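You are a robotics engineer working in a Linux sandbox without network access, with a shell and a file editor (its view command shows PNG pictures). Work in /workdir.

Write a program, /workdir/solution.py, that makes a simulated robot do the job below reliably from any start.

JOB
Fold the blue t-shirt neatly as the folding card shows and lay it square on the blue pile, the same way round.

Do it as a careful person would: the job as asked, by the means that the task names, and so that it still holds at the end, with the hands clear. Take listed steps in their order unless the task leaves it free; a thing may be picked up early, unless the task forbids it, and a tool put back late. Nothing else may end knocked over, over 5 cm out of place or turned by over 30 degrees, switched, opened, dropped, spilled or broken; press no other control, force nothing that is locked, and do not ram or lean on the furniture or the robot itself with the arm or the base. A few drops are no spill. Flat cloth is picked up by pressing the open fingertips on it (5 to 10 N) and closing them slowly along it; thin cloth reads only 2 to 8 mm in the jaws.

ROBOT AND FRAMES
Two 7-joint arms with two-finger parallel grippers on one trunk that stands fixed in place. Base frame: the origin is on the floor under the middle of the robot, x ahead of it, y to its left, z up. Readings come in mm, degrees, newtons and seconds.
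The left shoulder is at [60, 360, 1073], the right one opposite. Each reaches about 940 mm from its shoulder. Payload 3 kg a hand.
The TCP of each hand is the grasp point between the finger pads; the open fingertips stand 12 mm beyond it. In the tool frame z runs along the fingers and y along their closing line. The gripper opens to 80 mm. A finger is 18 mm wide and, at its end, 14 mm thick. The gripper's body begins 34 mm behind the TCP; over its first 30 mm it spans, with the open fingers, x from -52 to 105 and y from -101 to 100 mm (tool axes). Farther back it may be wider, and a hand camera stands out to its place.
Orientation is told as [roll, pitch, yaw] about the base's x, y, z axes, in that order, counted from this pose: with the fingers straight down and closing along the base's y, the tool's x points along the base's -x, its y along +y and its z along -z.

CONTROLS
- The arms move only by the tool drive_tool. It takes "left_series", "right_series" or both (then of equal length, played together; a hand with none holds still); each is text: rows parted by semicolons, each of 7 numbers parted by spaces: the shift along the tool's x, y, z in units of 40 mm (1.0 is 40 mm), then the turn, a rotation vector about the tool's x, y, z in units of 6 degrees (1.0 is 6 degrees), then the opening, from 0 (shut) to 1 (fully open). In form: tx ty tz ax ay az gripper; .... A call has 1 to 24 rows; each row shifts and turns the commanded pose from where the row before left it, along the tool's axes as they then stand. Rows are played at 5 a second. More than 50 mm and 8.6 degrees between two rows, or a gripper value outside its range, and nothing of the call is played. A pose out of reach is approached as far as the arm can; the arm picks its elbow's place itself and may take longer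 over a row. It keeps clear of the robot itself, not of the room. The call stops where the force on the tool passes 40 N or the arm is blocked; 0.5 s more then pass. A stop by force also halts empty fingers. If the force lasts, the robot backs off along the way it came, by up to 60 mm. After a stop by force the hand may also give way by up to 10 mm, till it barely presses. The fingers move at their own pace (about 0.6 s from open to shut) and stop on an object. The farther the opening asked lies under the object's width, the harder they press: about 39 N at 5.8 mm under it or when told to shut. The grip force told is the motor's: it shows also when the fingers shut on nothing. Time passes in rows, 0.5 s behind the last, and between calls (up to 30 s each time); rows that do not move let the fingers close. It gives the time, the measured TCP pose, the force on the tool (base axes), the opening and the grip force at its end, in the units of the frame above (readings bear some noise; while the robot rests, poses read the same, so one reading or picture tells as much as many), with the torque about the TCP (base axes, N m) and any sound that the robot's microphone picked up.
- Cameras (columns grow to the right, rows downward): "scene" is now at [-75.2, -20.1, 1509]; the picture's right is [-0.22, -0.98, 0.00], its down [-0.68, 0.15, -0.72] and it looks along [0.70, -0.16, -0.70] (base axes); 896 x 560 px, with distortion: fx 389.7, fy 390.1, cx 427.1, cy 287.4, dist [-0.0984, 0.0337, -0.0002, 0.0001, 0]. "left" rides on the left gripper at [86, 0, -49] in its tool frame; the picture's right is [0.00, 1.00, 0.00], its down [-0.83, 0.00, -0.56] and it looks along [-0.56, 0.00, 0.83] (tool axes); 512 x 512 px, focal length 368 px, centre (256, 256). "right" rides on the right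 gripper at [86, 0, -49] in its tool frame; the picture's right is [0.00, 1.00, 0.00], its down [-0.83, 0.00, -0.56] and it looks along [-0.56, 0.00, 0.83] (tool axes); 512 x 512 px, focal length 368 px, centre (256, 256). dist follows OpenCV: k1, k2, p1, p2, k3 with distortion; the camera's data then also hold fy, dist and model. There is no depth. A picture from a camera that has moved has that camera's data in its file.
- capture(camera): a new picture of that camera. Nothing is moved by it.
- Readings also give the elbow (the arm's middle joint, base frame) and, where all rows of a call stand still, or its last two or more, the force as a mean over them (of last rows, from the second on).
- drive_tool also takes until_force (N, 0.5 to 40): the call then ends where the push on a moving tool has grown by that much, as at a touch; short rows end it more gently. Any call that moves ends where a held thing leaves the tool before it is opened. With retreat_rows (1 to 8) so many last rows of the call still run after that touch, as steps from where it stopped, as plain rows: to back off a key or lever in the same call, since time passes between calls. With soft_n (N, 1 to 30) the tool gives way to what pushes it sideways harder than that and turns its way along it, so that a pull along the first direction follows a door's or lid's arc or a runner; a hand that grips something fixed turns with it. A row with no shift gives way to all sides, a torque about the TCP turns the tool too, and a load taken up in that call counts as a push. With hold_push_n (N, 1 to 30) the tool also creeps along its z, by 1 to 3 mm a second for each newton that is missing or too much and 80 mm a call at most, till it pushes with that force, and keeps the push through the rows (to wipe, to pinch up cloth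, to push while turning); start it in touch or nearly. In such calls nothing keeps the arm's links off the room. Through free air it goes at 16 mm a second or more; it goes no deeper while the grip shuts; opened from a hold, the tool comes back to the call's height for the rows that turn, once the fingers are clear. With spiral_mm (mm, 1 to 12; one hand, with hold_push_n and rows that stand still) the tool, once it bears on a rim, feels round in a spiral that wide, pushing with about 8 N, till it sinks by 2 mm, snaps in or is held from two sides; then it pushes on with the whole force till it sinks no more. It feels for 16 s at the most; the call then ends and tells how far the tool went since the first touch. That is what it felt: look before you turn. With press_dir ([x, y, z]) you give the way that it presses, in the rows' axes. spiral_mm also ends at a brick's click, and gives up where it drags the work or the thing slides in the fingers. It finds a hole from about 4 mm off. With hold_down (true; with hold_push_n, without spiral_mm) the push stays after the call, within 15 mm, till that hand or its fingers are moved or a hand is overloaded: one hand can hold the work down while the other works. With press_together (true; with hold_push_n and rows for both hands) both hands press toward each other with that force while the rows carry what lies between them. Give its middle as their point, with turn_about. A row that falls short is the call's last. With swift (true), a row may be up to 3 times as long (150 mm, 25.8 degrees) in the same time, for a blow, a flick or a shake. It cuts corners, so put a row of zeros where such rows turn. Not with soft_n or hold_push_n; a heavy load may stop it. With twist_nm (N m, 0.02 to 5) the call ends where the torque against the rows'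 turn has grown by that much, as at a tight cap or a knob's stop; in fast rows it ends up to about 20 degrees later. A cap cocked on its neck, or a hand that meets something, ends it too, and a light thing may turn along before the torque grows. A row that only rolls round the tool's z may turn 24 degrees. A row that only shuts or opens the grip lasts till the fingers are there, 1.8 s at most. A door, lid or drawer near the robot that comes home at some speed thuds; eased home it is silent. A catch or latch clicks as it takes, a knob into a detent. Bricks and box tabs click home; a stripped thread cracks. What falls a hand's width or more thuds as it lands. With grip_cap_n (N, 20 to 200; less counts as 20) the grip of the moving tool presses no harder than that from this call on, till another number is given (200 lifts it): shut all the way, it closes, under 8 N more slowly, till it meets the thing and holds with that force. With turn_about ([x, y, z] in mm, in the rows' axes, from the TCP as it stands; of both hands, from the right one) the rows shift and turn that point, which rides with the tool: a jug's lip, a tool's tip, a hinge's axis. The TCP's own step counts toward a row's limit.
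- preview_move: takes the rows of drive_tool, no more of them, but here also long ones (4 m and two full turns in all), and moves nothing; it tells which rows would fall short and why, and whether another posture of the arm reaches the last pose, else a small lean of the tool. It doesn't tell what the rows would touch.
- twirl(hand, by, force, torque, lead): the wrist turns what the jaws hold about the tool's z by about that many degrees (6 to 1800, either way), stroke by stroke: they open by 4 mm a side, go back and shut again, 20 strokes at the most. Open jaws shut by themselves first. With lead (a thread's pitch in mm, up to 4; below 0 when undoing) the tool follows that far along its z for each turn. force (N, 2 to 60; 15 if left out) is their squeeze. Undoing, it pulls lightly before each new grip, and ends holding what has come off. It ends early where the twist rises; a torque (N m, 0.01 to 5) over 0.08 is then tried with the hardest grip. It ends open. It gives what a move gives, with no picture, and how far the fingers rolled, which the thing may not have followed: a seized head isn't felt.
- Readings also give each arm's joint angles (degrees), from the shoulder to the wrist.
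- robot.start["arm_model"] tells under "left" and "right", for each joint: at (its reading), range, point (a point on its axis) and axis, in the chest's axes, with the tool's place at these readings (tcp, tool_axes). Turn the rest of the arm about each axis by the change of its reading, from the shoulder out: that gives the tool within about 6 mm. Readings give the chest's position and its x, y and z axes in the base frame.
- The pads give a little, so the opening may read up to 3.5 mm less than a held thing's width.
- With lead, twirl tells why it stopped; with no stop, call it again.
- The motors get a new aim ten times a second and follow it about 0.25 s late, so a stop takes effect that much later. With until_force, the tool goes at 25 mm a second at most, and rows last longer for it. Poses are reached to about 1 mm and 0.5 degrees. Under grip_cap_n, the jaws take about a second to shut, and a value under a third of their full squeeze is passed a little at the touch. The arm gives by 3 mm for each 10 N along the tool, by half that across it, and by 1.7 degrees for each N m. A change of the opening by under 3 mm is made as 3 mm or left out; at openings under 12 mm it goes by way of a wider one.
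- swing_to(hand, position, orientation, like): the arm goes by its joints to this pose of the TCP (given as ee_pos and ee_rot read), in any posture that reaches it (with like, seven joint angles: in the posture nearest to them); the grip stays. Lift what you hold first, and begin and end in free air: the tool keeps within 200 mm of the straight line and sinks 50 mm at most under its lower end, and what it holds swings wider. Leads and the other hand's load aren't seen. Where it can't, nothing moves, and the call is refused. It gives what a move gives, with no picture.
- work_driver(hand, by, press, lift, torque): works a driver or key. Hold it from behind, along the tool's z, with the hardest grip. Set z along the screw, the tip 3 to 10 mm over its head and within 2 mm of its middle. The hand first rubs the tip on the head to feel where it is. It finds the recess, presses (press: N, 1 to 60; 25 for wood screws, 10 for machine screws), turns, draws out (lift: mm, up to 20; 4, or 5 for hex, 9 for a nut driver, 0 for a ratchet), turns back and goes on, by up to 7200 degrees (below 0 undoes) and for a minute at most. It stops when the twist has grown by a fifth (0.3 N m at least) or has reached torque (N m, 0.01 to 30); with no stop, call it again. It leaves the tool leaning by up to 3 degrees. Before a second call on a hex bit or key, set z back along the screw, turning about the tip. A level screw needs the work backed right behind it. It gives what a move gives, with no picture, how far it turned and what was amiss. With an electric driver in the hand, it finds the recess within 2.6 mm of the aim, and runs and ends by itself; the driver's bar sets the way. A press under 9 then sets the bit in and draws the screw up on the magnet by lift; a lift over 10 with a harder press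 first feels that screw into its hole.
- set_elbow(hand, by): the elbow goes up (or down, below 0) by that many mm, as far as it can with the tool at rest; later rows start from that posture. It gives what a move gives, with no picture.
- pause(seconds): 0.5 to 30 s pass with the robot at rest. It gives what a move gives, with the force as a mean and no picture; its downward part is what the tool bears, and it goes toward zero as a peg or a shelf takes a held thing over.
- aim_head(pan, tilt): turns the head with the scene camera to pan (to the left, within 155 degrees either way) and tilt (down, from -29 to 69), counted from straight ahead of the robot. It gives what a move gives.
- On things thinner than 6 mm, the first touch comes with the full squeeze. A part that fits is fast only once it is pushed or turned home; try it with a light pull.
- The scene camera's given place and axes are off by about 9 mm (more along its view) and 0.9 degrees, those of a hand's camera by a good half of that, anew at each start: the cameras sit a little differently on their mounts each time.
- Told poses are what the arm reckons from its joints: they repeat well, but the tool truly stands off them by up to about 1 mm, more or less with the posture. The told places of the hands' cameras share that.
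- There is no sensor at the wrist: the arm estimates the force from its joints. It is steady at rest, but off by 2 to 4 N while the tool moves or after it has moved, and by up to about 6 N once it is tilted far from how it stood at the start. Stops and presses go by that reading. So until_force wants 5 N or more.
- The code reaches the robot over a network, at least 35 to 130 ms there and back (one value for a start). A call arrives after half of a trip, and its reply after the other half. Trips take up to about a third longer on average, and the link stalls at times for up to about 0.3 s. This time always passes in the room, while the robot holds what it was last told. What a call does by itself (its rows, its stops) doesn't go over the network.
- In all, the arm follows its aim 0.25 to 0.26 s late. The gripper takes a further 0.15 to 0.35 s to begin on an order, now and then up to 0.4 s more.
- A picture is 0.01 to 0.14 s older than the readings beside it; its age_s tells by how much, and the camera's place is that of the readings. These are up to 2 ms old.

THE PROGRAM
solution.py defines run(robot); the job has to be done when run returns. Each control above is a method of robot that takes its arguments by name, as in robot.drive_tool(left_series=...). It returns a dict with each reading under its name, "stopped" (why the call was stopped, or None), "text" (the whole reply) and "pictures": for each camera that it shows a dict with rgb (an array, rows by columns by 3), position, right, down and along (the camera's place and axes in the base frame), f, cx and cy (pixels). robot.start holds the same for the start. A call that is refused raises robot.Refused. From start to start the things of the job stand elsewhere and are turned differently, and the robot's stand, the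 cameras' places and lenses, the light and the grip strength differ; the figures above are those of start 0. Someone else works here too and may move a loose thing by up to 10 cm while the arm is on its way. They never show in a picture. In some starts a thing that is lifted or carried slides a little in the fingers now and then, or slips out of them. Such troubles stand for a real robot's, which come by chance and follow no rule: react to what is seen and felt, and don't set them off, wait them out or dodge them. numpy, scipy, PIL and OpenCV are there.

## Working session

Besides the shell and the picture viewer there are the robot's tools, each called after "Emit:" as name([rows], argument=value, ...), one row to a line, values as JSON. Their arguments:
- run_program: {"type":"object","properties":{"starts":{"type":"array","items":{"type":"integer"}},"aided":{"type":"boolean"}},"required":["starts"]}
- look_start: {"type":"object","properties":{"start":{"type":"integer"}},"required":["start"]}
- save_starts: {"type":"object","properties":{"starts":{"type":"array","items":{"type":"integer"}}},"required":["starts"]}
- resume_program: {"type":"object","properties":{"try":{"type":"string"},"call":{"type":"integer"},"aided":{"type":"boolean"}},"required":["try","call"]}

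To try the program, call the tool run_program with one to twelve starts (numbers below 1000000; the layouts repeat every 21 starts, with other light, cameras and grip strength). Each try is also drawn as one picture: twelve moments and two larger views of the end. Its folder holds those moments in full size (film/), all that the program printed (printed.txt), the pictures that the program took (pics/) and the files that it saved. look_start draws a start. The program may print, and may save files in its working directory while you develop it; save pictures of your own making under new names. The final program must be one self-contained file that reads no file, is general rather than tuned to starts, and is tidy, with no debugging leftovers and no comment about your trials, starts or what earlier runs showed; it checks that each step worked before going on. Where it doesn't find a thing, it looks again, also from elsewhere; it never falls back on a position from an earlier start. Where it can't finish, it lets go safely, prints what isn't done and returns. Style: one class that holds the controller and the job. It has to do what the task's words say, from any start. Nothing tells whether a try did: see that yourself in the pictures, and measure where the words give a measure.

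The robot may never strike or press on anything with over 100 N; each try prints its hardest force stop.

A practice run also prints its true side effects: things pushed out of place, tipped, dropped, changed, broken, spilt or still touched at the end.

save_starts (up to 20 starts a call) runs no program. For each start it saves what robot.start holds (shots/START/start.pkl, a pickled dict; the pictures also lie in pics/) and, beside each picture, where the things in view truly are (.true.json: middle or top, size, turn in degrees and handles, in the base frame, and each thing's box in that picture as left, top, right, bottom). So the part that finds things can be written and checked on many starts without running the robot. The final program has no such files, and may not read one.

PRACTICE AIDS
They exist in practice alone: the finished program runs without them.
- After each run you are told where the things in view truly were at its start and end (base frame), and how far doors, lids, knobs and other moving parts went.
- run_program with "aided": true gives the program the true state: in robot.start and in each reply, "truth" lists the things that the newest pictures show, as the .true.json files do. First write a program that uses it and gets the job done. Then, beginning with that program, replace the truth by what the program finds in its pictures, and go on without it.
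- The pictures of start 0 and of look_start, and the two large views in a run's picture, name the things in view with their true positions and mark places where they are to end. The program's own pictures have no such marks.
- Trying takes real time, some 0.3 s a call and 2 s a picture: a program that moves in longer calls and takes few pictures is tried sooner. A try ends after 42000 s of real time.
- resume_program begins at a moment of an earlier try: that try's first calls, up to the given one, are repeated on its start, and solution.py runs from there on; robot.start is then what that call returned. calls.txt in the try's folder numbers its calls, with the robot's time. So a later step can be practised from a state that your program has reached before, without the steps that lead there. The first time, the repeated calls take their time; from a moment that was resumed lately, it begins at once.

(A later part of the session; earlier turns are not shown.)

```bash
cd /workdir; sed -n 480,950p dev/final.py
```

```text
        def misses(mount):
            miss = self.triangulate([self.shifted(p, mount) for p in pictures], tracks)[1]
            soft = miss / (1 + (miss ** 2).sum(1, keepdims=True)) ** 0.4
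            return np.r_[soft.ravel() / 0.7, mount / (5, 5, 5, 0.5, 0.5, 0.5)]

        return least_squares(misses, np.zeros(6)).x

    # ------------------------------------------------------ finding things

    def get_ready(self):
        for _ in range(3):
            self.survey()
            if self.calibrate() and self.find_front_edge():
                self.feel_table()
                return
        raise RuntimeError("the shirt could not be made out from near")

    def survey(self):
        """Find the shirt and the pile roughly, from the head, turning it if need be."""
        self.park()
        for pan in (None, -15, -35, 5):
            if pan is not None:
                self.state.update(self.robot.aim_head(pan=pan, tilt=45))
            self.overview = self.look("scene")
            things = self.outlines([self.overview], self.at((750, -200), 20), (400, 950), 3.0, 25000)
            if len(things) >= 2:
                pile = max(things, key=self.squareness)
                self.pile = self.box(pile)
                self.heap = next(thing for thing in things if thing is not pile)
                return
        raise RuntimeError("the shirt and the pile were not both found")

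    def calibrate(self):
        """Look at the shirt from several sides to learn how the hand cameras sit."""
        middle = self.middle(self.heap)
        spots = {h: self.at(middle + (-25, 170 * SIDE[h] + 20), 25) for h in HANDS}
        pictures = {h: [] for h in HANDS}
        for yaw, lean, distance, ahead in ((0, -22, 270, 0), (-60, 0, 250, 0), (0, 10, 330, 0),
                                           (0, -10, 220, -50), (70, 0, 270, -20)):
            axes = self.attitude(yaw, lean)
            self.move(**{h: [self.camera_pose(h, spots[h] + (ahead, 0, 0), distance, axes), ()] for h in HANDS})
            for h in HANDS:
                pictures[h].append(self.look(h))
        for h in HANDS:
            mount = self.fit_mount(pictures[h], spots[h])
            if mount is None:
                return False
            self.mount[h] += mount
        return True

    def find_front_edge(self):
        """Outline the heap from near, and find the table's edge: the strongest straight step from dark to light."""
        y = self.middle(self.heap)[1]
        near = self.heap[:, 0].min()
        spots = {h: self.at((near, y + 190 * SIDE[h]), 0) for h in HANDS}
        self.move(**{h: [self.camera_pose(h, spots[h], 380, self.attitude(0, -30)), ()] for h in HANDS})
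        pictures = [self.look(h) for h in HANDS]
        things = self.outlines([*pictures, self.overview], self.at((near + 130, y), 12), (220, 340))
        if not things:
            return False
        self.heap = things[0]
        edges = []
        for picture, spot in zip(pictures, spots.values()):
            plane = self.grid(spot - (90, 0, 0), (130, 150))
            pixels = self.project(picture, plane)
            light = cv2.GaussianBlur(cv2.remap(self.brightness(picture), pixels, None, cv2.INTER_LINEAR), (9, 3), 0)
            cloth = cv2.remap(self.blue(picture), pixels, None, cv2.INTER_LINEAR) > 0
            rise = (light[6:] - light[:-6]) * (cv2.dilate(cloth.astype(np.uint8), np.ones((13, 5)))[3:-3] == 0)
            edges.append(plane[3 + np.percentile(rise, 40, axis=1).argmax(), 0, 0])
        self.edge = np.mean(edges)
        return np.ptp(edges) < 30

    def feel_table(self):
        spot = (self.edge + 90, self.heap[:, 1].max() + 150)
        self.move(left=[(self.at(spot, 160), self.attitude(0)), (self.at(spot, 36),)])
        self.move(left=(self.at(spot, -11),), step=2, turn=8, until_force=6)
        if not self.state["stopped"]:
            raise RuntimeError("the table top was not felt")
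        self.table = self.measured("left")[0][2] - FINGERTIP
        self.move(left=(self.at(spot, 160),))

    def find_tip(self, hand, xy, height, azimuth):
        """The tip of cloth that points toward an azimuth near a spot; NaN if there is none."""
        things = self.outlines([self.look(hand)], self.at(xy, height), (45, 45), least=500)
        return self.farthest(things[0], azimuth) if things else np.full(2, np.nan)

    def find_side(self):
        """The topmost hem corner, the tip of the cuff on the same side, and how the heap is turned; or None."""
        near = self.profile(self.heap, -1)
        near = near[near[:, 1] < near[-1, 1] - 110]
        notch = np.argmax(near[4:, 0] - near[:-4, 0])
        turn = -np.degrees(np.arctan(self.line(near[notch + 6:])[1]))
        rough = self.farthest(self.heap[self.heap[:, 1] > near[-1, 1]], turn + 12), near[notch] + (0, 8)
        poses = (self.camera_pose("left", self.at(rough[0] - (25, 10), 10), 230, self.attitude(-70, 12, 70)),
                 self.camera_pose("right", self.at(rough[1] + (10, -10), 10), 230, self.attitude(0, -25)))
        self.move(**{h: [pose, ()] for h, pose in zip(HANDS, poses)})
        tips = self.find_tip("left", rough[0], 15, turn + 12), self.find_tip("right", rough[1], 10, turn + 135)
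        return (*tips, turn) if np.abs(np.subtract(tips, rough)).max() < 40 else None

    def view_shirt(self, height, spots, least, most):
        """The shirt's outline at a height, seen from over two spots in y; its extents must lie within the limits."""
        axes = self.attitude(0, -8)
        right, left = self.pile[0][1] + self.pile[3] / 2 + 25, 480
        centre = self.at((self.edge + 220, (right + left) / 2), height)
        for ahead, aside in ((30, 0), (80, 40), (0, -40)):
            eyes = [self.at((self.edge + ahead, y + aside), 440) for y in spots]
            self.move(**{h: [(eye - axes @ CAMERA_IN_TOOL, axes, 1.0), ()] for h, eye in zip(HANDS, eyes)})
            for h in HANDS:
                self.relax(h)
            things = self.outlines([self.look(h) for h in HANDS], centre, (320, (left - right) / 2))
            if things and (least < np.ptp(things[0], axis=0)).all() and (np.ptp(things[0], axis=0) < most).all():
                return things[0]
        raise RuntimeError("the shirt does not lie as the last step should have left it")

    def find_pile(self):
        """Look straight down on the pile, anew if it is not where it was expected; give its outline."""
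        axes = self.attitude(90, 22, -90)
        for _ in range(4):
            pictures = []
            for back in (85, 15):
                eye = self.at(self.pile[0] - (back, 20), 475)
                self.move(right=[(eye - axes @ CAMERA_IN_TOOL, axes, 1.0), ()])
                pictures.insert(0, self.look("right"))
            centre = self.at(self.pile[0], 40)
            tracks = self.track(pictures, centre)
            if len(tracks) > 3:
                centre[2] = np.median(self.triangulate(pictures, tracks)[0][:, 2])
            self.pile_face = centre[2]
            things = self.outlines(pictures[:1], centre, (270, 220), least=50000)
            if not things:
                self.survey()
                continue
            self.pile = self.box(things[0])
            if np.linalg.norm(self.pile[0] - centre[:2]) < 35:
                return things[0]
        raise RuntimeError("the pile was not found")

    # --------------------------- spread face down; sides and sleeves in

    def spread_and_fold(self):
        self.take_side()
        self.spread()
        self.fold_near_side()

    def take_side(self):
        """Pinch the hem corner and the cuff that belong to one side of the shirt."""
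        opening = 0.38
        for deeper in (0, 0, 2, 4, 4):
            side = self.find_side()
            if side is not None:
                corner, cuff, turn = side
                out, left = self.frame(turn)
                for yaw in turn + np.arange(-105, -50, 5):
                    hem = self.level_grip("left", corner - (8 + deeper) * out - 22 * left, 8, yaw, yaw)
                    if self.overreach("left", *hem) < 1:
                        break
                sleeve = self.level_grip("right", cuff + (9 + deeper) * out - 24 * left, 3.5, turn - 15, turn - 15)
                grips = {"left": hem, "right": sleeve}
                self.move(**{h: [(p + 40 * UP, axes, opening), ()] for h, (p, axes) in grips.items()})
                moved = np.linalg.norm(self.find_tip("right", cuff, 10, turn + 135) - cuff)
                if moved < 15 and self.pinch(grips, opening, 2.3):
                    return
                self.move(**{h: (self.aim[h][0] + 120 * UP,) for h in HANDS})
            self.survey()
            self.find_front_edge()
        raise RuntimeError("the hem corner and the cuff could not be picked up")

    def side_pose(self, x, height, lean, skew=0.0):
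        """The cuff at that x and height, the hem corner farther out by the skew."""
        span = np.sqrt(HEM_TO_CUFF ** 2 - skew ** 2)
        y = 290 - 0.2 * min(height, 540)
        return {"left": self.pose("left", self.at((x + skew, y), height), -90, lean, 0, spare=10),
                "right": self.pose("right", self.at((x, y - span), height), 90, lean, 0, spare=10)}

    def spread(self):
        """Lift the shirt by its side and lay it face down, from the far side toward the robot."""
        spine = max(self.edge + 165, 725)
        first = {h: (self.aim[h][0] + 90 * UP,) for h in HANDS}
        half = {"left": self.pose("left", self.at((700, 190), 350), -80, 15),
                "right": self.pose("right", self.at((640, -250), 370), 50, 15)}
        self.carry([first, half] + [self.side_pose(640, 750, 45)] * 3, step=80)
        swing_out = [(700, 740, 47), (760, 725, 52), (815, 700, 57), (860, 650, 60), (890, 585, 60), (895, 520, 58)]
        turn_back = [(853, 465, 55, 52), (spine + 71, 405, 50, 106)]
        lay = [(spine - 329 + height, height, height / 8, 106) for height in (330, 255, 180, 110)]
        settle = [(spine - 284, 60, 3, 106), (spine - 332, 36, 0, 106)]
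        self.carry([self.side_pose(*point) for point in swing_out + turn_back + lay + settle], step=140)

    def fold_near_side(self):
        """Carry the side that is held over the back, the cuff in a wider arc than the hem corner."""
        def on_arc(hand, angle, radius, height, turn):
            xy = self.aim[hand][0][:2] + (radius * (1 - np.cos(angle)), 0)
            return self.at(xy, 28 + height * np.sin(angle)), self.attitude(turn * angle / np.pi - 90 * SIDE[hand])

        self.carry([{"left": on_arc("left", angle, 86, 55, 0), "right": on_arc("right", angle, 201, 148, 35)}
                    for angle in np.radians((40, 70, 105, 145, 180))], step=70)
        self.let_go(0.3)

    def take_folded_side(self):
        """Pinch the folded near side at the hem and at the shoulder."""
        opening = 0.45
        for deeper in (0, 3, 6):
            side = self.profile(self.view_shirt(6, (190, -200), (250, 580), (520, 760)), -1, 2)
            x, slope = self.line(side[30:-10])
            along = side[side[:, 0] < x + slope * side[:, 1] + 12]
            ends = {"left": along[-1, 1] - 22 - deeper, "right": along[0, 1] + 22 + deeper}
            if not 520 < ends["left"] - ends["right"] < 680:
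                continue
            inward = HALF_OPENING * opening - 4 + deeper
            spots = {h: (side[abs(side[:, 1] - y) < 10, 0].min() + inward, y) for h, y in ends.items()}
            if self.pinch({h: self.level_grip(h, spots[h], 8, -90 * SIDE[h], 0) for h in HANDS}, opening, 3):
                return
        raise RuntimeError("the shirt did not come to lie spread, with one side folded in")

    def fold_far_side(self):
        """Lift the shirt by its folded side, draw the far side flat, and lay the body down over it."""
        self.take_folded_side()
        left, right = (self.aim[h][0] for h in HANDS)
        span, middle = np.linalg.norm(left - right), (left[1] + right[1]) / 2
        goal, taut = 312 - span / 2, 38

        def both(x, height, lean, y, stretch, sag=0.0, lag=0.0):
            """The held edge, stretched by that much; its hem end lower by the sag and nearer by the lag."""
            ends = {h: self.at((x, y + SIDE[h] * (span + stretch) / 2), height) for h in HANDS}
            ends["left"] -= (lag, 0, sag)
            return {h: self.pose(h, ends[h], -90 * SIDE[h], lean, 0, spare=10) for h in HANDS}

        peel = [(left[0] + 10, 70, 0, middle, 5), (left[0] + 110, 240, 15, middle, 15),
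                (800, 440, 40, (middle + goal) / 2, 25), (870, 530, 55, goal, taut)]
        self.carry([both(*point) for point in peel], step=70)
        draw = [(885, 520, 55, 0), (self.edge + 96, 380, 30, 10)] + [(self.edge - 55, 257, 10, 10)] * 2
        self.carry([both(x, height, lean, goal, taut, sag) for x, height, lean, sag in draw], step=45, turn=12)
        lay = [(0, 249, taut, 10), (0.3, 225, taut, 10), (0.57, 165, taut, 0), (0.81, 92, taut, 0), (0.94, 45, 24, 0)]
        lay += [(1, 26, 12, 0)] * 2
        self.carry([both(self.edge + 249 * share, height, 0, goal, stretch, sag, 10 * share)
                    for share, height, stretch, sag in lay], step=52, turn=12)
        self.let_go(0.3, 0, 30)

    # ------------------------------------------------ hem up to the collar

    def take_across(self, middle, turn, width, inset, thickness, roll=0.0):
        """Pinch all layers at two spots on a line that runs away from the robot.

        The near hand pinches first and then leans back, to make room for the far arm.
        """
        half = width / 2 - inset
        offsets = {"left": half - np.clip(2 * half - LEAST_SPAN, 0, 14), "right": -half}
        far, near = (middle + offsets[h] * self.heading(turn)[:2] for h in HANDS)
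        lean = np.degrees(np.arcsin(np.clip((near[0] - 470) / 287, 0.38, 0.62)))

        def grip(hand, xy, height, lean=0):
            return self.level_grip(hand, xy, height, turn - 180 * (hand == "left"), turn, lean, roll)

        def take(hand, pose):
            if not any(self.pinch({hand: pose}, WIDE_PINCH, least, force=8, rows=4, step=49)
                       for least in (6.6, 5.4, 3.4)):
                raise RuntimeError("the layers of the shirt could not be picked up together")

        first = grip("right", near, thickness, lean - TWIST)
        self.move(left=(self.at(far + (-70, 260), 260), self.attitude(-110), WIDE_PINCH),
                  right=[(first[0] + (0, -120, 220), None, WIDE_PINCH), (first[0] + 90 * UP, first[1])])
        take("right", first)
        held = {"left": grip("left", far, thickness), "right": grip("right", near, thickness + 6, lean)}
        spot, axes = held["left"]
        self.move(step=80, right=held["right"], left=[(spot + (-15, 130, 150), axes), (spot + 70 * UP,)])
        take("left", held["left"])
        back = Rotation.from_euler("zx", (-turn, -roll), degrees=True).as_matrix()
        self.grasp = {h: (np.array([offsets[h], 0, 0]), back @ held[h][1]) for h in HANDS}

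    def fold_pose(self, middle, turn, tilts, aloft):
        """Both hands on a fold whose middle is given, turned about the vertical and each tilted about the fold.

        As the shirt comes aloft (0 to 1), the far hand twists inward.
        """
        spin = Rotation.from_euler("z", turn, degrees=True).as_matrix()
        poses = {}
        for h, tilt in zip(HANDS, tilts):
            offset, axes = self.grasp[h]
            twist = TWIST * aloft * (h == "left")
            axes = spin @ Rotation.from_euler("yx", (twist, -tilt), degrees=True).as_matrix() @ axes
            tips = middle + spin @ offset
            axes = self.within_reach(h, tips - FINGERTIP * axes[:, 2], axes, spare=8)
            poses[h] = tips - FINGERTIP * axes[:, 2], axes
        return poses

    def fold_hem(self):
        """Lift the shirt across its middle, so that the hem comes to the collar, and lay it face down."""
        outline = self.view_shirt(10, (230, -150), (235, 620), (340, 740))
        near, far = self.profile(outline, -1), self.profile(outline, 1)
        y = outline[:, 1].min() + COLLAR_TO_FOLD
        turn = -np.degrees(np.arctan(self.line((near + far)[16:84] / 2)[1]))
        here = abs(near[:, 1] - y) < 60
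        sides = np.median(near[here, 0]), np.median(far[here, 0])
        x = np.mean(sides)
        self.take_across(np.array([x, y]), turn, np.ptp(sides), inset=42, thickness=4)

        def both(x, y, height, turn, aloft):
            tilt = aloft * np.interp(y, (100, 330), (14, 27))
            return self.fold_pose(self.at((x, y), height), turn, (tilt, -tilt), aloft)

        lane, skew, pace, limit = max(self.edge + 124, 660), 14, 72, 380
        lift = ((x, y, 55, turn, 0.4), (x, y, 190, turn, 1), (x, y + 30, 290, 0, 1),
                (lane, limit - 4 * pace, 395, 0, 1))
        self.carry([both(*point) for point in lift], step=50)
        swing_out = [(limit - k * pace, 398, skew * (1 - k / 4), 1) for k in (3, 2, 1, 0)]
        turn_back = [(limit + 1, 368, skew, 1), (limit - 14, 326, skew, 1)]
        lay = [(332 - 210 * t, 284 - 189 * t, skew * (1 - t), 1 - 0.1 * t) for t in np.linspace(0, 1, 6)]
        settle = [(85, 65, 0, 0.55), (58, 40, 0, 0.25)] + [(40, 25, 0, 0)] * 2
        self.carry([both(lane, *point) for point in swing_out + turn_back + lay + settle], step=140)
        self.let_go(0.65, -90, 43)

    # ---------------------------------------- turn it over, on to the pile

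    def fetch_pile(self):
        """Press on the pile's top and slide it to where both hands reach over it.

        Its middle must stay borne by the table, so it is turned toward the left arm instead of drawn closer.
        """
        self.part_hands()
        if self.middle(self.find_pile())[0] > self.pile[0][0]:
            raise RuntimeError("the pile's collar does not point away from the robot")
        self.home = self.pile
        goal, turn = np.array([self.edge + 110, -245]), 20
        for _ in range(4):
            start, top = self.pile[0], self.pile_face + FINGERTIP - self.table
            self.move(right=[(self.at(start, top + 70), self.attitude(45), 1.0), (self.at(start, top + 20),)])
            self.move(right=(self.at(start, top - 25),), step=3, turn=8, until_force=6)
            self.pile_top = self.measured("right")[0][2] - FINGERTIP
            for share in (0.55, 1):
                self.play({"right": [(*self.aim["right"], 1.0)] * 2}, hold_push_n=share * SLIDE_FORCE)
            shift, swing = np.array([*(1.02 * (goal - start)), 0]), turn - self.pile[1]
            way = [(self.aim["right"][0] + t * shift, self.attitude(45 + t * swing))
                   for t in (0.005, 0.02, 0.045, 0.08, 0.125, 1)]
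            self.move(right=way, step=26, turn=8, hold_push_n=SLIDE_FORCE)
            self.pile = self.aim["right"][0][:2], *self.pile[1:]
            self.move(step=45, right=(self.aim["right"][0] + 90 * UP,))
            self.find_pile()
            out, left = self.pile[0] - goal
            if -12 < out < 20 and abs(left) < 22 and abs(self.pile[1] - turn) < 7:
                return
        raise RuntimeError("the pile could not be brought within reach")

    def take_packet(self):
        """Pinch the folded shirt at the fold that lies opposite its collar; give that fold's middle and turn."""
        outline = self.view_shirt(14, (290, 0), (235, 300), (360, 420))
        end = outline[abs(outline[:, 1] - outline[:, 1].min() - 55) < 25, 0]
        middle = (end.min() + end.max()) / 2
        sides = np.median(end[end < middle]), np.median(end[end > middle])
        x = np.mean(sides)
        fold = outline[(abs(outline[:, 0] - x) < 100) & (outline[:, 1] < outline[:, 1].min() + 80)]
        y, slope = self.line((fold - (x, 0))[:, ::-1])
        turn = np.degrees(np.arctan(slope))
        spot = np.array([x, y + HALF_OPENING * WIDE_PINCH - 18])
        self.take_across(spot, turn, np.ptp(sides), inset=46, thickness=7, roll=6)
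        return spot, turn

    def lay_on_pile(self):
        """Lift the folded shirt, swing it round and lay it face up on the pile, collar first."""
        spot, turn = self.take_packet()
        lift = ((0, 60, 0.4), (30, 190, 1), (50, 300, 1), (50, 380, 1))
        self.carry([self.fold_pose(self.at(spot + (0, y), height), turn, (14 * aloft, -14 * aloft), aloft)
                    for y, height, aloft in lift], step=45)

        aside = 5 + max(self.pile[3] - self.home[3], 0) / 2
        centre = np.array([*self.pile[0], self.pile_top]) + aside * self.heading(self.pile[1] + 90)
        along, across = self.heading(self.pile[1]), self.pile[1] + 87
        start, over = self.at(spot + (0, 50), 380), centre + 90 * along + 390 * UP
        swing_round = ((0, 0.2, 0.25, -10), (0.1, 0.7, 0.5, -5), (0.3, 1, 0.75, 0), (0.6, 1, 1, 5), (1, 1, 1, 10))
        self.carry([self.fold_pose(start + (over - start) * (gone, gone, risen), turn + (across - turn) * swung,
                                   (14 + 18 * gone, tilt), 1)
                    for gone, risen, swung, tilt in swing_round], step=45, turn=12)

        # Each point: the way along the pile from its middle, the height over it, and the tilt of each hand.
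        end = -139
        swing_out = [(s, 380 + (212 - s) / 8, 28 + s / 16, 10 + s / 16) for s in (130, 170, 212)] + [(204, 355, 40, 20)]
        lay = [(184 + (end - 134) * t, 320 - 250 * t, 40 - 28 * t, 15 - 3 * t * t) for t in np.linspace(0, 1, 7)]
        settle = [(end + 18, 38, 12, 12)] + [(end, 24, 12, 12)] * 2
        self.carry([self.fold_pose(centre + s * along + height * UP, across, tilts, min(1, height / 200))
                    for s, height, *tilts in swing_out + lay + settle], step=140)
        self.let_go(0.65, across + 90, 43)
        self.check_stack()
        self.pat((0, 55, 110))

    def check_stack(self):
        """The shirt must lie on the pile and reach no farther beyond it than the card allows."""
        pile, bare = self.pile, self.pile_face
        self.clear_pile()
        beyond = np.abs((self.find_pile() - pile[0]) @ self.frame(pile[1]).T).max(0) - np.array(pile[2:]) / 2
        if self.pile_face < bare + 10 or beyond.max() > 28:
            raise RuntimeError("the shirt does not lie within the pile's edges")
        self.pile = pile

    def pat(self, places):
        """Press the shirt flat with the open fingertips, right across it at these places along the pile."""
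        centre, turn = self.pile[:2]
        along, left = self.frame(turn)
        height = self.pile_top - self.table + 9
        self.move(right=(self.at(centre - 60 * along, 250), self.attitude(turn), 1.0))
        self.relax("right")
        for lane, order in ((65, 1), (24, -1), (-24, 1), (-65, -1)):
            way = []
            for place in places[::order]:
                p, axes = self.level_grip("right", centre + place * along + lane * left, height, turn, turn)
                way += [(p + 50 * UP, axes), (p + 8 * UP,), (p,), (p,), (p + 50 * UP,)]
            with suppress(RuntimeError):  # a thick spot only ends its lane
                self.move(right=way, step=100)
            self.move(right=(self.at(self.aim["right"][0], height + 70),))

    def push_pile(self, face, depth, goal, turn):
        """Push the pile along a curve to a place and turn, the open fingertips bearing low on one of its sides.

        face is the way of the push counted from the pile's azimuth, depth the pile's extent that way.
        """
        lean = 14
        start, distance = self.pile[0], np.linalg.norm(goal - self.pile[0])
        tangents = [distance * self.heading(azimuth + face)[:2] for azimuth in (self.pile[1], turn)]
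        curve = CubicHermiteSpline((0, 1), (start, goal), tangents)

        def behind(t, gap=0.0, height=0.0):
            azimuth = self.azimuth(curve(t, 1))
            axes = self.attitude(azimuth - 2 * face, lean, azimuth)
            tips = self.at(curve(t), height + 1.5 + HALF_FINGER * np.sin(np.radians(lean)))
            tips -= (depth / 2 + HALF_FINGER + gap) * self.heading(azimuth)
            return tips - FINGERTIP * axes[:, 2], axes, 1.0

        self.move(right=[behind(0, 32, height) for height in (150, 40, 12, 12)])
        self.move(right=[behind(0, 26), behind(0, 12)], step=15)
        way = [behind(t) for t in (0, *np.linspace(8 / distance, 1, 2 + int(distance / 28)))]
        with suppress(RuntimeError):  # a push that jams is taken up again from where the pile then stands
            self.move(right=way, step=30)
        gone = np.linalg.norm(self.measured("right")[0] - way[0][0]) / np.linalg.norm(way[-1][0] - way[0][0])
        t = min(gone, 1)
        self.pile = curve(t), *self.pile[1:]
        self.move(right=[behind(t, 30, 4), behind(t, 45, 150)], step=60)

    def return_pile(self):
        """Steer the pile back to where it was found, and make up what is missing by straight pushes."""
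        self.clear_pile()
        centre, turn, length, width = self.home
        for _ in range(5):
            along, left = self.frame(self.pile[1])
            out, right = np.array([along, -left]) @ (centre - self.pile[0])
            if right > 250:
                self.push_pile(-90, width, centre, turn)
            elif right > 20:
                self.push_pile(-90, width, self.pile[0] - right * left, self.pile[1])
            elif out > 20:
                self.push_pile(0, length, self.pile[0] + out * along, self.pile[1])
            else:
                break
            self.find_pile()
        if np.linalg.norm(centre - self.pile[0]) > 40:
            raise RuntimeError("the pile is not back in its place")

    def finish(self):
        """Smooth the half of the shirt that the table did not bear before, look once more and take the hands away."""
        self.pat((-165, -110, -55))
        self.find_pile()
        self.park()
        if max(np.subtract(self.pile[2:], self.home[2:])) > 35:
            raise RuntimeError("the shirt stands out over the pile")


def run(robot):
    ShirtFolder(robot).work()
```

```bash
cd /workdir; cat dev/fake.py; cat dev/r23.py; cat dev/hook.py
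```

```text
"""a robot that only follows its rows, to catch slips of the pen"""
import sys; sys.path.insert(0,'/workdir'); sys.path.insert(0,'/workdir/dev')
import numpy as np, pickle, os
from scipy.spatial.transform import Rotation as R
import solution as S
class Fake:
    class Refused(Exception): pass
    def __init__(s): s.start=pickle.load(open('/workdir/shots/0/start.pkl','rb')); s.st={k:v for k,v in s.start.items()}; s.rows=0; s.t=0
    def drive_tool(s,**k):
        D=np.diag([-1.,1,-1]); s.st['stopped']='touch' if 'until_force' in k else None
        assert not (k.get('swift') and 'hold_push_n' in k)
        for h in S.HANDS:
            if h+'_series' not in k: continue
            p=np.array(s.st[h+'_ee_pos'],float); A=R.from_euler('xyz',s.st[h+'_ee_rot'],degrees=True).as_matrix()@D
            rows=[np.array(r.split(),float) for r in k[h+'_series'].split(';')]; assert len(rows)<=24
            for r in rows:
                m=3 if k.get('swift') else 1
                assert np.linalg.norm(r[:3])*40<=50*m and np.linalg.norm(r[3:6])*6<=8.6*m,(r,k)
                p=p+A@r[:3]*40; A=A@R.from_rotvec(r[3:6]*6,degrees=True).as_matrix()
                o=S.ShirtFolder.overreach(h,p,A)
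                if o>9: print('   overreach',h,p.round(),round(o))
            if 'until_force' in k: p[2]+=27 if h=='left' else 25
            s.st[h+'_ee_pos']=p; s.st[h+'_ee_rot']=R.from_matrix(A@D).as_euler('xyz',degrees=True); s.st[h+'_grip_width']=max(80*r[6],6)
        s.st['time']+=len(rows)*.2+.5
        return dict(s.st)
    def swing_to(s,**k): return dict(s.st)
def poly(P):
    P=np.array(P,float); return np.concatenate([np.linspace(a,b,int(np.linalg.norm(b-a))) for a,b in zip(P,np.roll(P,-1,0))])
if __name__=='__main__':
  os.makedirs('/tmp/f',exist_ok=True); os.chdir('/tmp/f')
  for edge in (560,510):
    s=S.ShirtFolder(Fake()); s.edge=edge; s.pile=(np.array([770.,-680]),5.,353,282); s.pile_face=775
    s.note=lambda t:print(t,'%.1f'%s.state['time'],*[np.round(s.measured(h)[0]).astype(int) for h in S.HANDS]) if t not in('over','pressed') else 0
    s.find_side=lambda:(np.array([853.,81]),np.array([645.,-200]),10.)
    n=edge+27; V=[poly([(590,305),(950,305),(975,-120),(955,-275),(800,-355),(590,-330)]),poly([(n,342),(n+276,342),(n+276,-345),(n,-345)]),poly([(n,345),(n+276,345),(n+276,0),(n,0)])]
    s.view_shirt=lambda *a:V.pop(0); s.find_tip=lambda h,xy,*a:xy; s.find_pile=lambda:(setattr(s,'pile',(s.pile[0],20. if s.pile[0][1]>-400 else 3.,353,282)),setattr(s,'pile_face',s.pile_face+11*hasattr(s,'pile_top')),poly([(-130,-100),(100,-100),(100,100),(-130,100)])+s.pile[0])[2]; s.park()
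    for n_ in 'take_side spread fold_near_side fold_far_side fold_hem fetch_pile lay_on_pile return_pile finish'.split(): getattr(s,n_)(); print('==',n_)
def run(robot):
    s = Dev(Spy(robot)); k=START%12; s.p['joints']=1; s.shots=()
    tw=[12,10,12][k%3]; s.p.update(twist=tw,near_twist=tw,out=[255,245,247][k%3])
    s.log(str(s.p))
    s.work(); s.stages('find_pile','final')
    s.log('edge %s table %s'%(s.edge,s.table))


import os, time, pickle, traceback
RUN = os.getcwd()
START = int(RUN.split('start')[-1].split('_')[0]) if 'start' in RUN else 0
class Spy:
    def __init__(s, robot): s.r = robot; s.start = robot.start; s.Refused = robot.Refused; s.n = 0; s.truth = robot.start.get('truth')
    def __getattr__(s, name):
        def f(**kw):
            out = getattr(s.r, name)(**kw); s.n += 1
            if out.get('truth'): s.truth = out['truth']
            if out.get('stopped') and 'until_force' not in kw: open('log.txt', 'a').write('   STOP call %d %s %s\n' % (s.n, name, str(out['stopped'])[:150]))
            if name != 'capture': open('texts.txt', 'a').write('#%d %s %s\n%s\n' % (s.n, name, {k: str(v)[:60] for k, v in kw.items()}, out.get('text', '')[:900]))
            return out
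        return f
class Dev(ShirtFolder):
    shots = ('hanging', 'spread', 'peeled', 'dragged back', 'lifted', 'carried', 'laid')
    def log(s, text): open('log.txt', 'a').write(text+'\n')
    def note(s, tag):
        if tag in s.shots: s.tag = tag; s.look('scene')
        if tag in ('carried', 'touched down', 'laid') and s.p.get('watch'): s.tag = tag; s.look('left')
        if tag == 'pinched':
            for h in HANDS:
                if s.opening[h] == 0 and (h == 'left' or s.stage in ('takeside', 'spreadandfold', 'foldfarside') or s.opening['left'] > 0): s.tag = tag; s.look(h)
        l = s.state; t = [t for t in (s.robot.truth or []) if t.get('name') == 'blue t-shirt']
        i = lambda v: str(np.round(v).astype(int).tolist()).replace(' ', '')
        x = '%d %s t%.1f L%s w%.1f R%s w%.1f' % (s.robot.n, tag, l['time'], i(l['left_ee_pos']), l['left_grip_width'], i(l['right_ee_pos']), l['right_grip_width'])
        if s.p.get('joints'): x += ' J%s%s' % (i(l['left_joint angles']), i(l['right_joint angles']))
        if tag in ('hanging', 'peeled', 'stretched', 'lifted'): x += ' F%s%s' % (i(l['left_force']), i(l['right_force']))
        if tag in ('over', 'pressed', 'pinched', 'firmed'): x += ' F%.0f,%.0f' % (l['left_force'][2], l['right_force'][2])
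        elif t: x += ' own%s neck%s o%.2f top%d' % (i(t[0]['own_corners']), i(t[0]['neck']), t[0]['lies_open'], t[0]['top_z']) + (' box'+i(t[0]['corners']) if tag.startswith('==') else '')
        if tag in ('dragged', 'pushed', 'beside', '== fetch_pile', '== return_pile', '== final', '== find_pile', '== lay_on_pile', '== finish'):
            x += ' F%s ' % i(l['right_force']) + ' '.join('%s%s/%s' % (t['name'][:12], i(t.get('centre', t.get('top', t.get('middle', 0)))), t.get('yaw')) for t in (s.robot.truth or []) if t.get('name') != 'blue t-shirt')
        s.log(x+' @'+time.strftime('%H:%M'))
        s.save()
    def save(s):
        pickle.dump({k: v for k, v in s.__dict__.items() if k not in ('robot', 'state', 'pictures', 'overview')}, open('state%03d.pkl' % s.robot.n, 'wb'))
    def send(s, rows, **o):
        super().send(rows, **o)
        if not o and (s.miss(rows, -1) > 12 or s.state['stopped']):
            s.log('   SHORT call %d %s %s' % (s.robot.n, {h: (np.round(r[-1][0]).tolist(), np.round(s.measured(h)[0]).tolist()) for h, r in rows.items()}, str(s.state['stopped'])+' | '.join(l for l in s.state['text'].split('\n') if 'row' in l or 'short' in l)[:300]))
    def look(s, camera):
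        p = super().look(camera); os.makedirs('v', exist_ok=True)
        name = 'v/%03d_%s_%s' % (s.robot.n, getattr(s, 'tag', 'x').replace(' ', ''), camera); s.tag = getattr(s, 'stage', 'x')
        cv2.imwrite(name+'.jpg', p['rgb'][..., ::-1], [cv2.IMWRITE_JPEG_QUALITY, 96])
        pickle.dump({k: (np.packbits(v) if k == 'free' else v) for k, v in p.items() if k != 'rgb'}, open(name+'.cam', 'wb'))
        return p
    def stages(s, *names):
        try:
            for n in names:
                s.tag = s.stage = n.replace('_', ''); s.found = None; getattr(s, n)(); s.note('== '+n)
                if s.found is not None: s.log('   found '+repr(s.found).replace('array', '').replace('np.float64', '').replace('\n', ''))
        except Exception:
            s.log(traceback.format_exc())
        if 'find_pile' in names:
            s.log('pile %s top %s edge %s table %s mount %s' % tuple(getattr(s, k, None) for k in ('pile', 'pile_top', 'edge', 'table', 'mount')))
    def attempt(s, step, undone, again=True):
        n = getattr(step, 'n', step.__name__); s.tag = s.stage = n.replace('_', ''); s.found = None
        def logged():
            try: step()
            except Exception: s.log(traceback.format_exc()); raise
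        logged.n = n
        ok = super().attempt(logged, undone, again); s.note('== '+n+('' if ok else ' FAILED'))
        if s.found is not None: s.log('   found '+repr(s.found).replace('array', '').replace('np.float64', '').replace('\n', ''))
        return ok
    def check_stack(s):
        s.log('   found '+repr(s.found).replace('array', '').replace('np.float64', '').replace('\n', '')); s.tag = s.stage = 'checkstack'; super().check_stack()
    def view_shirt(s, height, spots, least, most):
        o = super().view_shirt(height, spots, least, most)
        if s.p.get('stereo') and height > 6:
            keep = dict(s.aim); axes = s.attitude(0, -8)
            for dy in (0, 60):
                ys = (spots[0] - 70, spots[1] - 30) if height == 10 else (140, -250)
                s.move(**{h: [(s.at((s.edge + 60, y + dy), 420) - axes @ CAMERA_IN_TOOL, axes, 1.0), ()] for h, y in zip(HANDS, ys)})
                for h in HANDS[:2 if height == 10 else 1]: s.tag = 'stereo%d' % height; s.look(h)
            s.move(**{h: keep[h] for h in HANDS})
        return o
    def final(s):
        axes = s.attitude(90, 20, 90); eye = s.at(s.pile[0] + (-20, 330), 190); axes = s.attitude(-90, 32, -90)
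        s.move(right=[((560, -450, 1100), s.attitude(0)), (eye - axes @ CAMERA_IN_TOOL + 80*UP, axes, 1.0), (eye - axes @ CAMERA_IN_TOOL,), ()]); s.look('right')
    def watch(s):
        s.p['watch'] = dict(left=[((620, 400, 1080), s.attitude(-45, 20, -60)), ((720, 120, 1020), s.attitude(-90, 45, -90))])
    def restore(s, run, n):
        s.__dict__.update(pickle.load(open('/workdir/runs/%s/state%03d.pkl' % (run, n), 'rb'))); s.robot.n = n
np.set_printoptions(precision=1, suppress=True, legacy='1.25')
```

```bash
cd /workdir; diff dev/sol.py dev/final.py | grep -v '^>' | cut -c1-170 | head -420
```

```text
1c1
< """Fold the blue t-shirt as the card shows and lay it on the blue pile.
---
3,5c3,9
< Base frame, millimetres and degrees. The shirt is worked on lying along the
< table's front edge, hem to the left and collar to the right, because only a
< strip of the table is within reach.
---
17a22,24
18a26,27
22a32,41
26,27c45
<     class Failed(Exception):
<         """A step did not work out."""
---
35,37c53,61
<         self.table = 740.0
<         self.home = None
<         self.p = {}
---
49c73
<             self.attempt(self.finish, "smooth the shirt on the pile")
---
56c80
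<         except (self.Failed, self.robot.Refused, ValueError, IndexError) as trouble:
---
64,66d87
<     def note(self, tag):
<         pass
< 
77a99,102
81c106
<         return (tilt * Rotation.from_euler("z", yaw, degrees=True)).as_matrix() @ np.diag([-1.0, 1, -1])
---
106,107c131,132
<     def pose(self, hand, position, yaw, lean=0.0, toward=None, most=80, spare=5.0):
<         position = np.asarray(position, float)
---
110c135,144
<         return position, self.within_reach(hand, position, self.attitude(yaw, lean, toward), toward, int(most - lean), spare)
---
116c150
<         return np.array(self.state[hand + "_ee_pos"], float), turn.as_matrix() @ np.diag([-1.0, 1, -1])
---
133,134c167,168
<         """One call through rows of (position, axes, opening), counted from where the hands truly are."""
<         for hand, poses in rows.items():
---
137c171
<             for to, to_axes, opening in poses:
---
149c183,186
<         """Drive through the rows, going on behind one that falls a little short."""
---
161c198
<                     raise self.Failed(f"a move was cut short ({self.state['stopped'] or 'out of reach'})")
---
165c202
<         """Rows that take the hands straight from one set of poses to the next."""
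---
181c218
<         raise self.Failed("a move could not be planned")
---
184c221
<         """Take the hands together through waypoints (position, axes, opening); what is left out stays."""
---
197c234
<     def follow(self, poses, **options):
---
199,204c236,238
<         self.move(**{h: [pose[h] for pose in poses] for h in HANDS}, **options)
<         if not self.holding():
<             raise self.Failed("the shirt slipped out of the fingers")
< 
<     def holding(self):
<         return all(self.width(h) > 1.0 for h in HANDS)
---
209,215c243,246
<             try:
<                 self.state.update(self.robot.swing_to(
<                     hand=hand, position=list(self.state[hand + "_ee_pos"]),
<                     orientation=list(self.state[hand + "_ee_rot"]), like=[0, 20, 0, 90, 0, 80, 0]))
<             except self.robot.Refused:
<                 return
<             self.aim[hand] = self.measured(hand)
---
219,220c250,251
<         self.move(step=step, **{h: [(p + 40 * UP, axes, opening), (p + 8 * UP,), (p,)] for h, (p, axes) in grips.items()})
<         self.note("over")
---
222,223c253,254
<         self.note("pressed")
<         self.play({h: [(*self.aim[h], left) for left in np.linspace(opening, 0, rows + 1)[1:]] for h in grips}, hold_push_n=force)
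---
226d256
<         self.note("pinched")
228d257
<         self.note("firmed")
235c264
<     def let_go(self, outward, sweep, opening=0.3):
---
238,240c267,283
<         self.note("opened")
<         way = ((sweep / 2, 0), (sweep, 2), (sweep * 1.3, 24), (sweep * 1.3, 70), (sweep * 1.3, 115))
<         self.move(step=49, **{h: [(self.aim[h][0] + s * self.heading(outward) + z * UP,) for s, z in way] for h in HANDS})
---
246c289
<         with suppress(self.Failed, self.robot.Refused):
---
251,254c294,298
<                 self.move(step=45, turn=8, until_force=15, **{h: [(p + shift,), (p + shift - drop,)] for h, p in held.items()})
<         with suppress(self.Failed, self.robot.Refused):
<             self.play({h: [(*self.aim[h], max(self.opening[h], 0.3))] for h in HANDS}, grip_cap_n=200)
<             self.move(step=45, **{h: (self.at(self.aim[h][0], max(self.aim[h][0][2] - self.table, 200)),) for h in HANDS})
---
291,292c335,336
<                 box = [(x, sign * y, z) for x in (-14, 13) for y in (gap - 5, gap + 30) for z in (-30, 14)]
<                 corners = self.project(picture, position + np.array(box) @ axes.T)
---
305,309c349
<     def blueness(rgb):
<         colour = cv2.GaussianBlur(rgb.astype(np.float32), (0, 0), 0.8)
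<         return (colour[..., 2] - colour[..., 0]) / (colour[..., 2] + colour[..., 0] + 25)
< 
<     def blue(self, picture):
---
311c351,352
<         tone = self.blueness(picture["rgb"])
---
317a359,362
325c370
<         """Outlines of the blue things in a level plane, each spot judged from the steepest view."""
---
334,335c379,380
<             shown = cv2.remap(self.blue(picture), pixels, None, cv2.INTER_LINEAR, borderMode=cv2.BORDER_REPLICATE) > 0
<             mask = np.where(steep > best, shown, mask).astype(np.uint8)
---
343,346d387
<     def area(outline):
<         return cv2.contourArea(outline.astype(np.float32))
< 
<     @staticmethod
355,361c396,415
<     def box(self, outline, near):
<         """The smallest rectangle round an outline: middle, azimuth (close to near), length, width."""
<         turn = cv2.minAreaRect(outline.astype(np.float32))[2]
<         turn = near + (turn - near + 45) % 90 - 45
<         frame = np.array([self.heading(turn)[:2], self.heading(turn + 90)[:2]])
<         local = outline @ frame.T
<         return (local.max(0) + local.min(0)) / 2 @ frame, turn, *np.ptp(local, axis=0)
---
370,371c424
<             grey = cv2.remap(np.log(picture["rgb"].sum(2, dtype=np.float32) + 30), pixels, None, cv2.INTER_LINEAR)
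<             grey = cv2.GaussianBlur(grey, (0, 0), 0.9)
---
435,438c488
<     # ------------------------------------------------------ getting ready
< 
<     def park(self):
<         self.move(**{h: ((400, 620 * SIDE[h], 1100), self.attitude(0), 1.0) for h in HANDS})
---
444,445c494,496
<                 return self.feel_table()
<         raise self.Failed("the shirt could not be made out from near")
---
456,458c507,509
<                 pile = max(things, key=lambda o: self.area(o) / np.prod(self.box(o, 0)[2:]))
<                 self.pile = self.box(pile, 0)
<                 self.heap = next(o for o in things if o is not pile)
---
460c511
<         raise self.Failed("the shirt and the pile were not both found")
---
467,471c518,521
<         views = ((0, -22, 270, (0, 0)), (-60, 0, 250, (0, 0)), (0, 10, 330, (0, 0)),
<                  (0, -10, 220, (-50, 0)), (70, 0, 270, (-20, 0)))
<         for yaw, lean, distance, aside in views:
<             self.move(**{h: [self.camera_pose(h, spots[h] + (*aside, 0), distance, self.attitude(yaw, lean)), ()]
<                          for h in HANDS})
---
482c532
<         """The table's front edge: the strongest straight step from dark to light near the robot."""
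---
496c546
<             light = cv2.remap(np.log(picture["rgb"].sum(2, dtype=np.float32) + 30), pixels, None, cv2.INTER_LINEAR)
---
498d547
<             light = cv2.GaussianBlur(light, (9, 3), 0)
502d550
<         self.found = edges
510c558
<             raise self.Failed("the table top was not felt")
---
513a562,594
515c596
<         """Look straight down on the pile, from anew if it is not where it was expected; give its outline."""
---
519,520c600,601
<             for aside in (-70, 0):
<                 eye = self.at(self.pile[0] + (aside - 15, -20), 475)
---
525c606,607
<             centre[2] = np.median(self.triangulate(pictures, tracks)[0][:, 2]) if len(tracks) > 3 else centre[2]
---
531c613
<             self.pile = self.box(things[0], 0)
---
534c616
<         raise self.Failed("the pile was not found")
---
536,551c618
<     def view_shirt(self, height, spots, least, most):
<         """The shirt's outline at that height, seen from over two spots in y; its depth and length must fit the limits."""
<         axes = self.attitude(0, -8)
<         right = self.pile[0][1] + self.pile[3] / 2 + 25
<         centre = self.at((self.edge + 220, (right + 480) / 2), height)
<         for ahead, aside in ((30, 0), (80, 40), (0, -40)):
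<             self.move(**{h: [(self.at((self.edge + ahead, y + aside), 440) - axes @ CAMERA_IN_TOOL, axes, 1.0), ()]
<                          for h, y in zip(HANDS, spots)})
<             for h in HANDS:
<                 self.relax(h)
<             things = self.outlines([self.look(h) for h in HANDS], centre, (320, (480 - right) / 2))
<             self.found = things and np.ptp(things[0], axis=0)
<             self.note("viewed")
<             if things and (least < np.ptp(things[0], axis=0)).all() and (np.ptp(things[0], axis=0) < most).all():
<                 return things[0]
<         raise self.Failed("the shirt does not lie as the last step should have left it")
---
553,591c620,623
<     # ------------------------------------------------------------- the job
< 
<     def level_grip(self, hand, xy, height, yaw, toward, lean=0, roll=0):
<         """Fingertips at xy and that height over the table, leant toward an azimuth as far as the reach needs."""
<         axes = Rotation.from_rotvec(roll * self.heading(toward), degrees=True).as_matrix() @ self.attitude(yaw, lean, toward)
<         axes = self.within_reach(hand, self.at(xy, 20), axes, toward, most=int(21 - lean))
<         fingers = axes[:, 2]
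<         return self.at(xy, height + 9 * abs(fingers @ self.heading(toward))) - FINGERTIP * fingers, axes
< 
<     @staticmethod
<     def profile(outline, azimuth, step=5.0):
<         """Points along the near (180) or far (0) side of an outline, from right to left."""
<         sign = np.cos(np.radians(azimuth))
<         y = np.arange(outline[:, 1].min() + step, outline[:, 1].max() - step, step)
<         return np.array([(sign * (sign * outline[abs(outline[:, 1] - v) <= 3, 0]).max(), v) for v in y])
< 
<     @staticmethod
<     def line(points):
<         """The first coordinate where the second is 0, and the slope, of the line that most points lie on."""
<         x, y = np.transpose(points)
<         return least_squares(lambda k: k[0] + k[1] * y - x, np.polyfit(y, x, 1)[::-1], loss="cauchy", f_scale=3).x
< 
<     def find_tip(self, hand, xy, height, azimuth):
<         """The tip of cloth that points toward an azimuth near a spot; NaN if there is none."""
<         things = self.outlines([self.look(hand)], self.at(xy, height), (45, 45), least=500)
<         return self.farthest(things[0], azimuth) if things else np.full(2, np.nan)
< 
<     def find_side(self):
<         """The topmost hem corner, the tip of the cuff on the same side, and how the heap is turned."""
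<         near = self.profile(self.heap, 180)
<         near = near[near[:, 1] < near[-1, 1] - 110]
<         notch = np.argmax(near[4:, 0] - near[:-4, 0])
<         turn = -np.degrees(np.arctan(self.line(near[notch + 6:])[1]))
<         rough = self.farthest(self.heap[self.heap[:, 1] > near[-1, 1]], turn + 12), near[notch] + (0, 8)
<         poses = (self.camera_pose("left", self.at(rough[0] - (25, 10), 10), 230, self.attitude(-70, 12, 70)),
<                  self.camera_pose("right", self.at(rough[1] + (10, -10), 10), 230, self.attitude(0, -25)))
<         self.move(**{h: [pose, ()] for h, pose in zip(HANDS, poses)})
<         tips = self.find_tip("left", rough[0], 15, turn + 12), self.find_tip("right", rough[1], 10, turn + 135)
<         return (*tips, turn) if np.abs(np.subtract(tips, rough)).max() < 40 else None
---
594a627
599c632
<                 out, left = self.heading(turn)[:2], self.heading(turn + 90)[:2]
---
606c639
<                 self.move(**{h: [(p + 40 * UP, axes, 0.38), ()] for h, (p, axes) in grips.items()})
---
608,609c641
<                 self.found = side, moved
<                 if moved < 15 and self.pinch(grips, 0.38, 2.3):
---
614c646
<         raise self.Failed("the hem corner and the cuff could not be picked up")
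---
618c650
<         span = np.sqrt(545 ** 2 - skew ** 2)
---
629,636c661,666
<         self.follow([first, half] + [self.side_pose(640, 750, 45)] * 3, step=80)
<         self.note("hanging")
<         way = [(700, 740, 47), (760, 725, 52), (815, 700, 57), (860, 650, 60), (890, 585, 60), (895, 520, 58),
<                (853, 465, 55, 52), (spine + 71, 405, 50, 106)]
<         way += [(spine - 329 + height, height, height / 8, 106) for height in (330, 255, 180, 110)]
<         way += [(spine - 284, 60, 3, 106), (spine - 332, 36, 0, 106)]
<         self.follow([self.side_pose(*point) for point in way], step=140)
<         self.note("spread")
---
640,650c670,676
<         arcs = {"left": (self.p.get("hem_radius", 86), 55, 0), "right": (self.p.get("cuff_radius", 201), 148, 35)}
<         self.follow([{h: (self.at(self.aim[h][0][:2] + (radius * (1 - np.cos(a)), 0), 28 + height * np.sin(a)),
<                           self.attitude(turn * a / np.pi - 90 * SIDE[h]))
<                       for h, (radius, height, turn) in arcs.items()}
<                      for a in np.radians((40, 70, 105, 145, 180))], step=70)
<         self.let_go(0, self.p.get("near_sweep", 0))
< 
<     def spread_and_fold(self):
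<         self.take_side()
<         self.spread()
<         self.fold_near_side()
---
656c682
<             side = self.profile(self.view_shirt(6, (190, -200), (250, 580), (520, 760)), 180, 2)
---
662,663c688,689
<             spots = {h: (side[abs(side[:, 1] - y) < 10, 0].min() + 40 * opening - 4 + deeper, y) for h, y in ends.items()}
<             self.found = spots
---
666c692
<         raise self.Failed("the shirt did not come to lie spread, with one side folded in")
---
669c695
<         """Lift the shirt by its folded side and lay its body down over the other side."""
---
673c699
<         goal = 312 - span / 2
---
676,677c702,716
<             return {h: self.pose(h, self.at((x, y + SIDE[h] * (span + stretch) / 2), height) - np.array([lag, 0, sag]) * (h == "left"),
<                                  -90 * SIDE[h], lean, 0, spare=10) for h in HANDS}
---
679,691c718
<         taut = self.p.get("stretch", 38)
<         way = [(left[0] + 10, 70, 0, middle, 5), (left[0] + 110, 240, 15, middle, 15),
<                (800, 440, 40, (middle + goal) / 2, 25), (870, 530, 55, goal, taut)]
<         self.follow([both(*point) for point in way], step=70)
<         self.note("peeled")
<         back, top, sag, out = (self.p.get(k, v) for k, v in (("back", 55), ("top", 257), ("sag", 10), ("out", 249)))
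<         way = [(885, 520, 55, 0), (self.edge + 96, 380, 30, sag)] + [(self.edge - back, top, 10, sag)] * 2
<         self.follow([both(x, height, lean, goal, taut, low) for x, height, lean, low in way], step=45, turn=12)
<         self.note("dragged back")
<         way = [(0, top - 8, taut, sag), (0.3, 225, taut, sag), (0.57, 165, taut, 0), (0.81, 92, taut, 0), (0.94, 45, 24, 0)] + [(1, 26, 12, 0)] * 2
<         self.follow([both(self.edge + s * out, height, 0, goal, *rest, s * self.p.get("lag", 10)) for s, height, *rest in way], step=52, turn=12)
<         self.note("laid")
<         self.let_go(0, 30)
---
698d724
<         opening = self.p.get("open", 0.8)
700c726
<         offsets = {"left": half - np.clip(2 * half - 152, 0, self.p.get("extra", 14)), "right": -half}
---
708,716c734,740
<             for least in (6.6, 5.4, 3.4):
<                 if self.pinch({hand: pose}, opening, least, self.p.get("force", 8), self.p.get("rows", 4), 49):
<                     return
<             raise self.Failed("the layers of the shirt could not be picked up together")
< 
<         first = grip("right", near, thickness, lean - self.p.get("near_twist", 10))
<         self.found = far, near, turn, width, lean
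<         self.move(left=(self.at(far + (-70, 260), 260), self.attitude(-110), opening),
<                   right=[(first[0] + (0, -120, 220), None, opening), (first[0] + 90 * UP, first[1])])
---
719c743,744
<         self.move(step=80, right=held["right"], left=[(held["left"][0] + (-15, 130, 150), held["left"][1]), (held["left"][0] + 70 * UP,)])
---
724,725c749,750
<     def fold_pose(self, middle, turn, tips, taut):
<         """Both hands on a fold whose middle is given, turned about the vertical and each tipped about the fold.
---
727c752
<         Aloft the far hand turns inward, which keeps the hanging side from splaying.
---
731c756
<         for h, tip in zip(HANDS, tips):
---
733,737c758,762
<             twist = self.p.get("twist", 10) * taut * (h == "left")
<             axes = spin @ Rotation.from_euler("yx", (twist, -tip), degrees=True).as_matrix() @ axes
<             lip = middle + spin @ offset
<             axes = self.within_reach(h, lip - FINGERTIP * axes[:, 2], axes, spare=8)
<             poses[h] = lip - FINGERTIP * axes[:, 2], axes
---
740,744d764
<     def part_hands(self):
<         self.move(step=80, left=(self.aim["left"][0] + (-20, 160, 90),), right=(self.aim["right"][0] + (0, -160, 90),))
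<         self.move(left=((500, 450, 1100), self.attitude(-80)), right=(self.aim["right"][0] + (60, -120, 60), self.attitude(45)))
<         self.relax("right")
< 
748,749c768,769
<         near, far = self.profile(outline, 180), self.profile(outline, 0)
<         y = outline[:, 1].min() + self.p.get("length", 368)
---
752,754c772,774
<         edges = np.median(near[here, 0]), np.median(far[here, 0])
<         x = np.mean(edges)
<         self.take_across(np.array([x, y]), turn, np.ptp(edges), self.p.get("inset", 42), 4)
---
757,758c777,778
<             tip = aloft * np.interp(y, (100, 330), (14, 27))
<             return self.fold_pose(self.at((x, y), height), turn, (tip, -tip), aloft)
---
760,770c780,791
<         near = max(self.edge + 124, 660)
<         skew, pace, far = (self.p.get(k, v) for k, v in (("skew", 14), ("pace", 72), ("far", 380)))
<         way = ((x, y, 55, turn, 0.4), (x, y, 190, turn, 1), (x, y + 30, 290, 0, 1), (near, far - 4 * pace, 395, 0, 1))
<         self.follow([both(*point) for point in way], step=50)
<         self.note("lifted")
<         way = [(far - k * pace, 398, skew * (1 - k / 4), 1) for k in (3, 2, 1, 0)] + [(far + 1, 368, skew, 1), (far - 14, 326, skew, 1)]
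<         way += [(332 - 210 * t, 284 - 189 * t, skew * (1 - t), 1 - 0.1 * t) for t in np.linspace(0, 1, 6)]
<         way += [(85, 65, 0, 0.55), (58, 40, 0, 0.25), (40, 25, 0, 0), (40, 25, 0, 0)]
<         self.follow([both(near, *point) for point in way], step=140)
<         self.note("laid")
<         self.let_go(-90, 43, 0.65)
---
775c796
<         Its near half must stay borne by the table, so it is turned toward the left arm instead of drawn closer.
---
779c800
<             raise self.Failed("the pile's collar does not point away from the robot")
---
781c802
<         goal, turn, press = np.array([self.edge + 110, self.p.get("pile_y", -245)]), self.p.get("pile_turn", 20), 14
```

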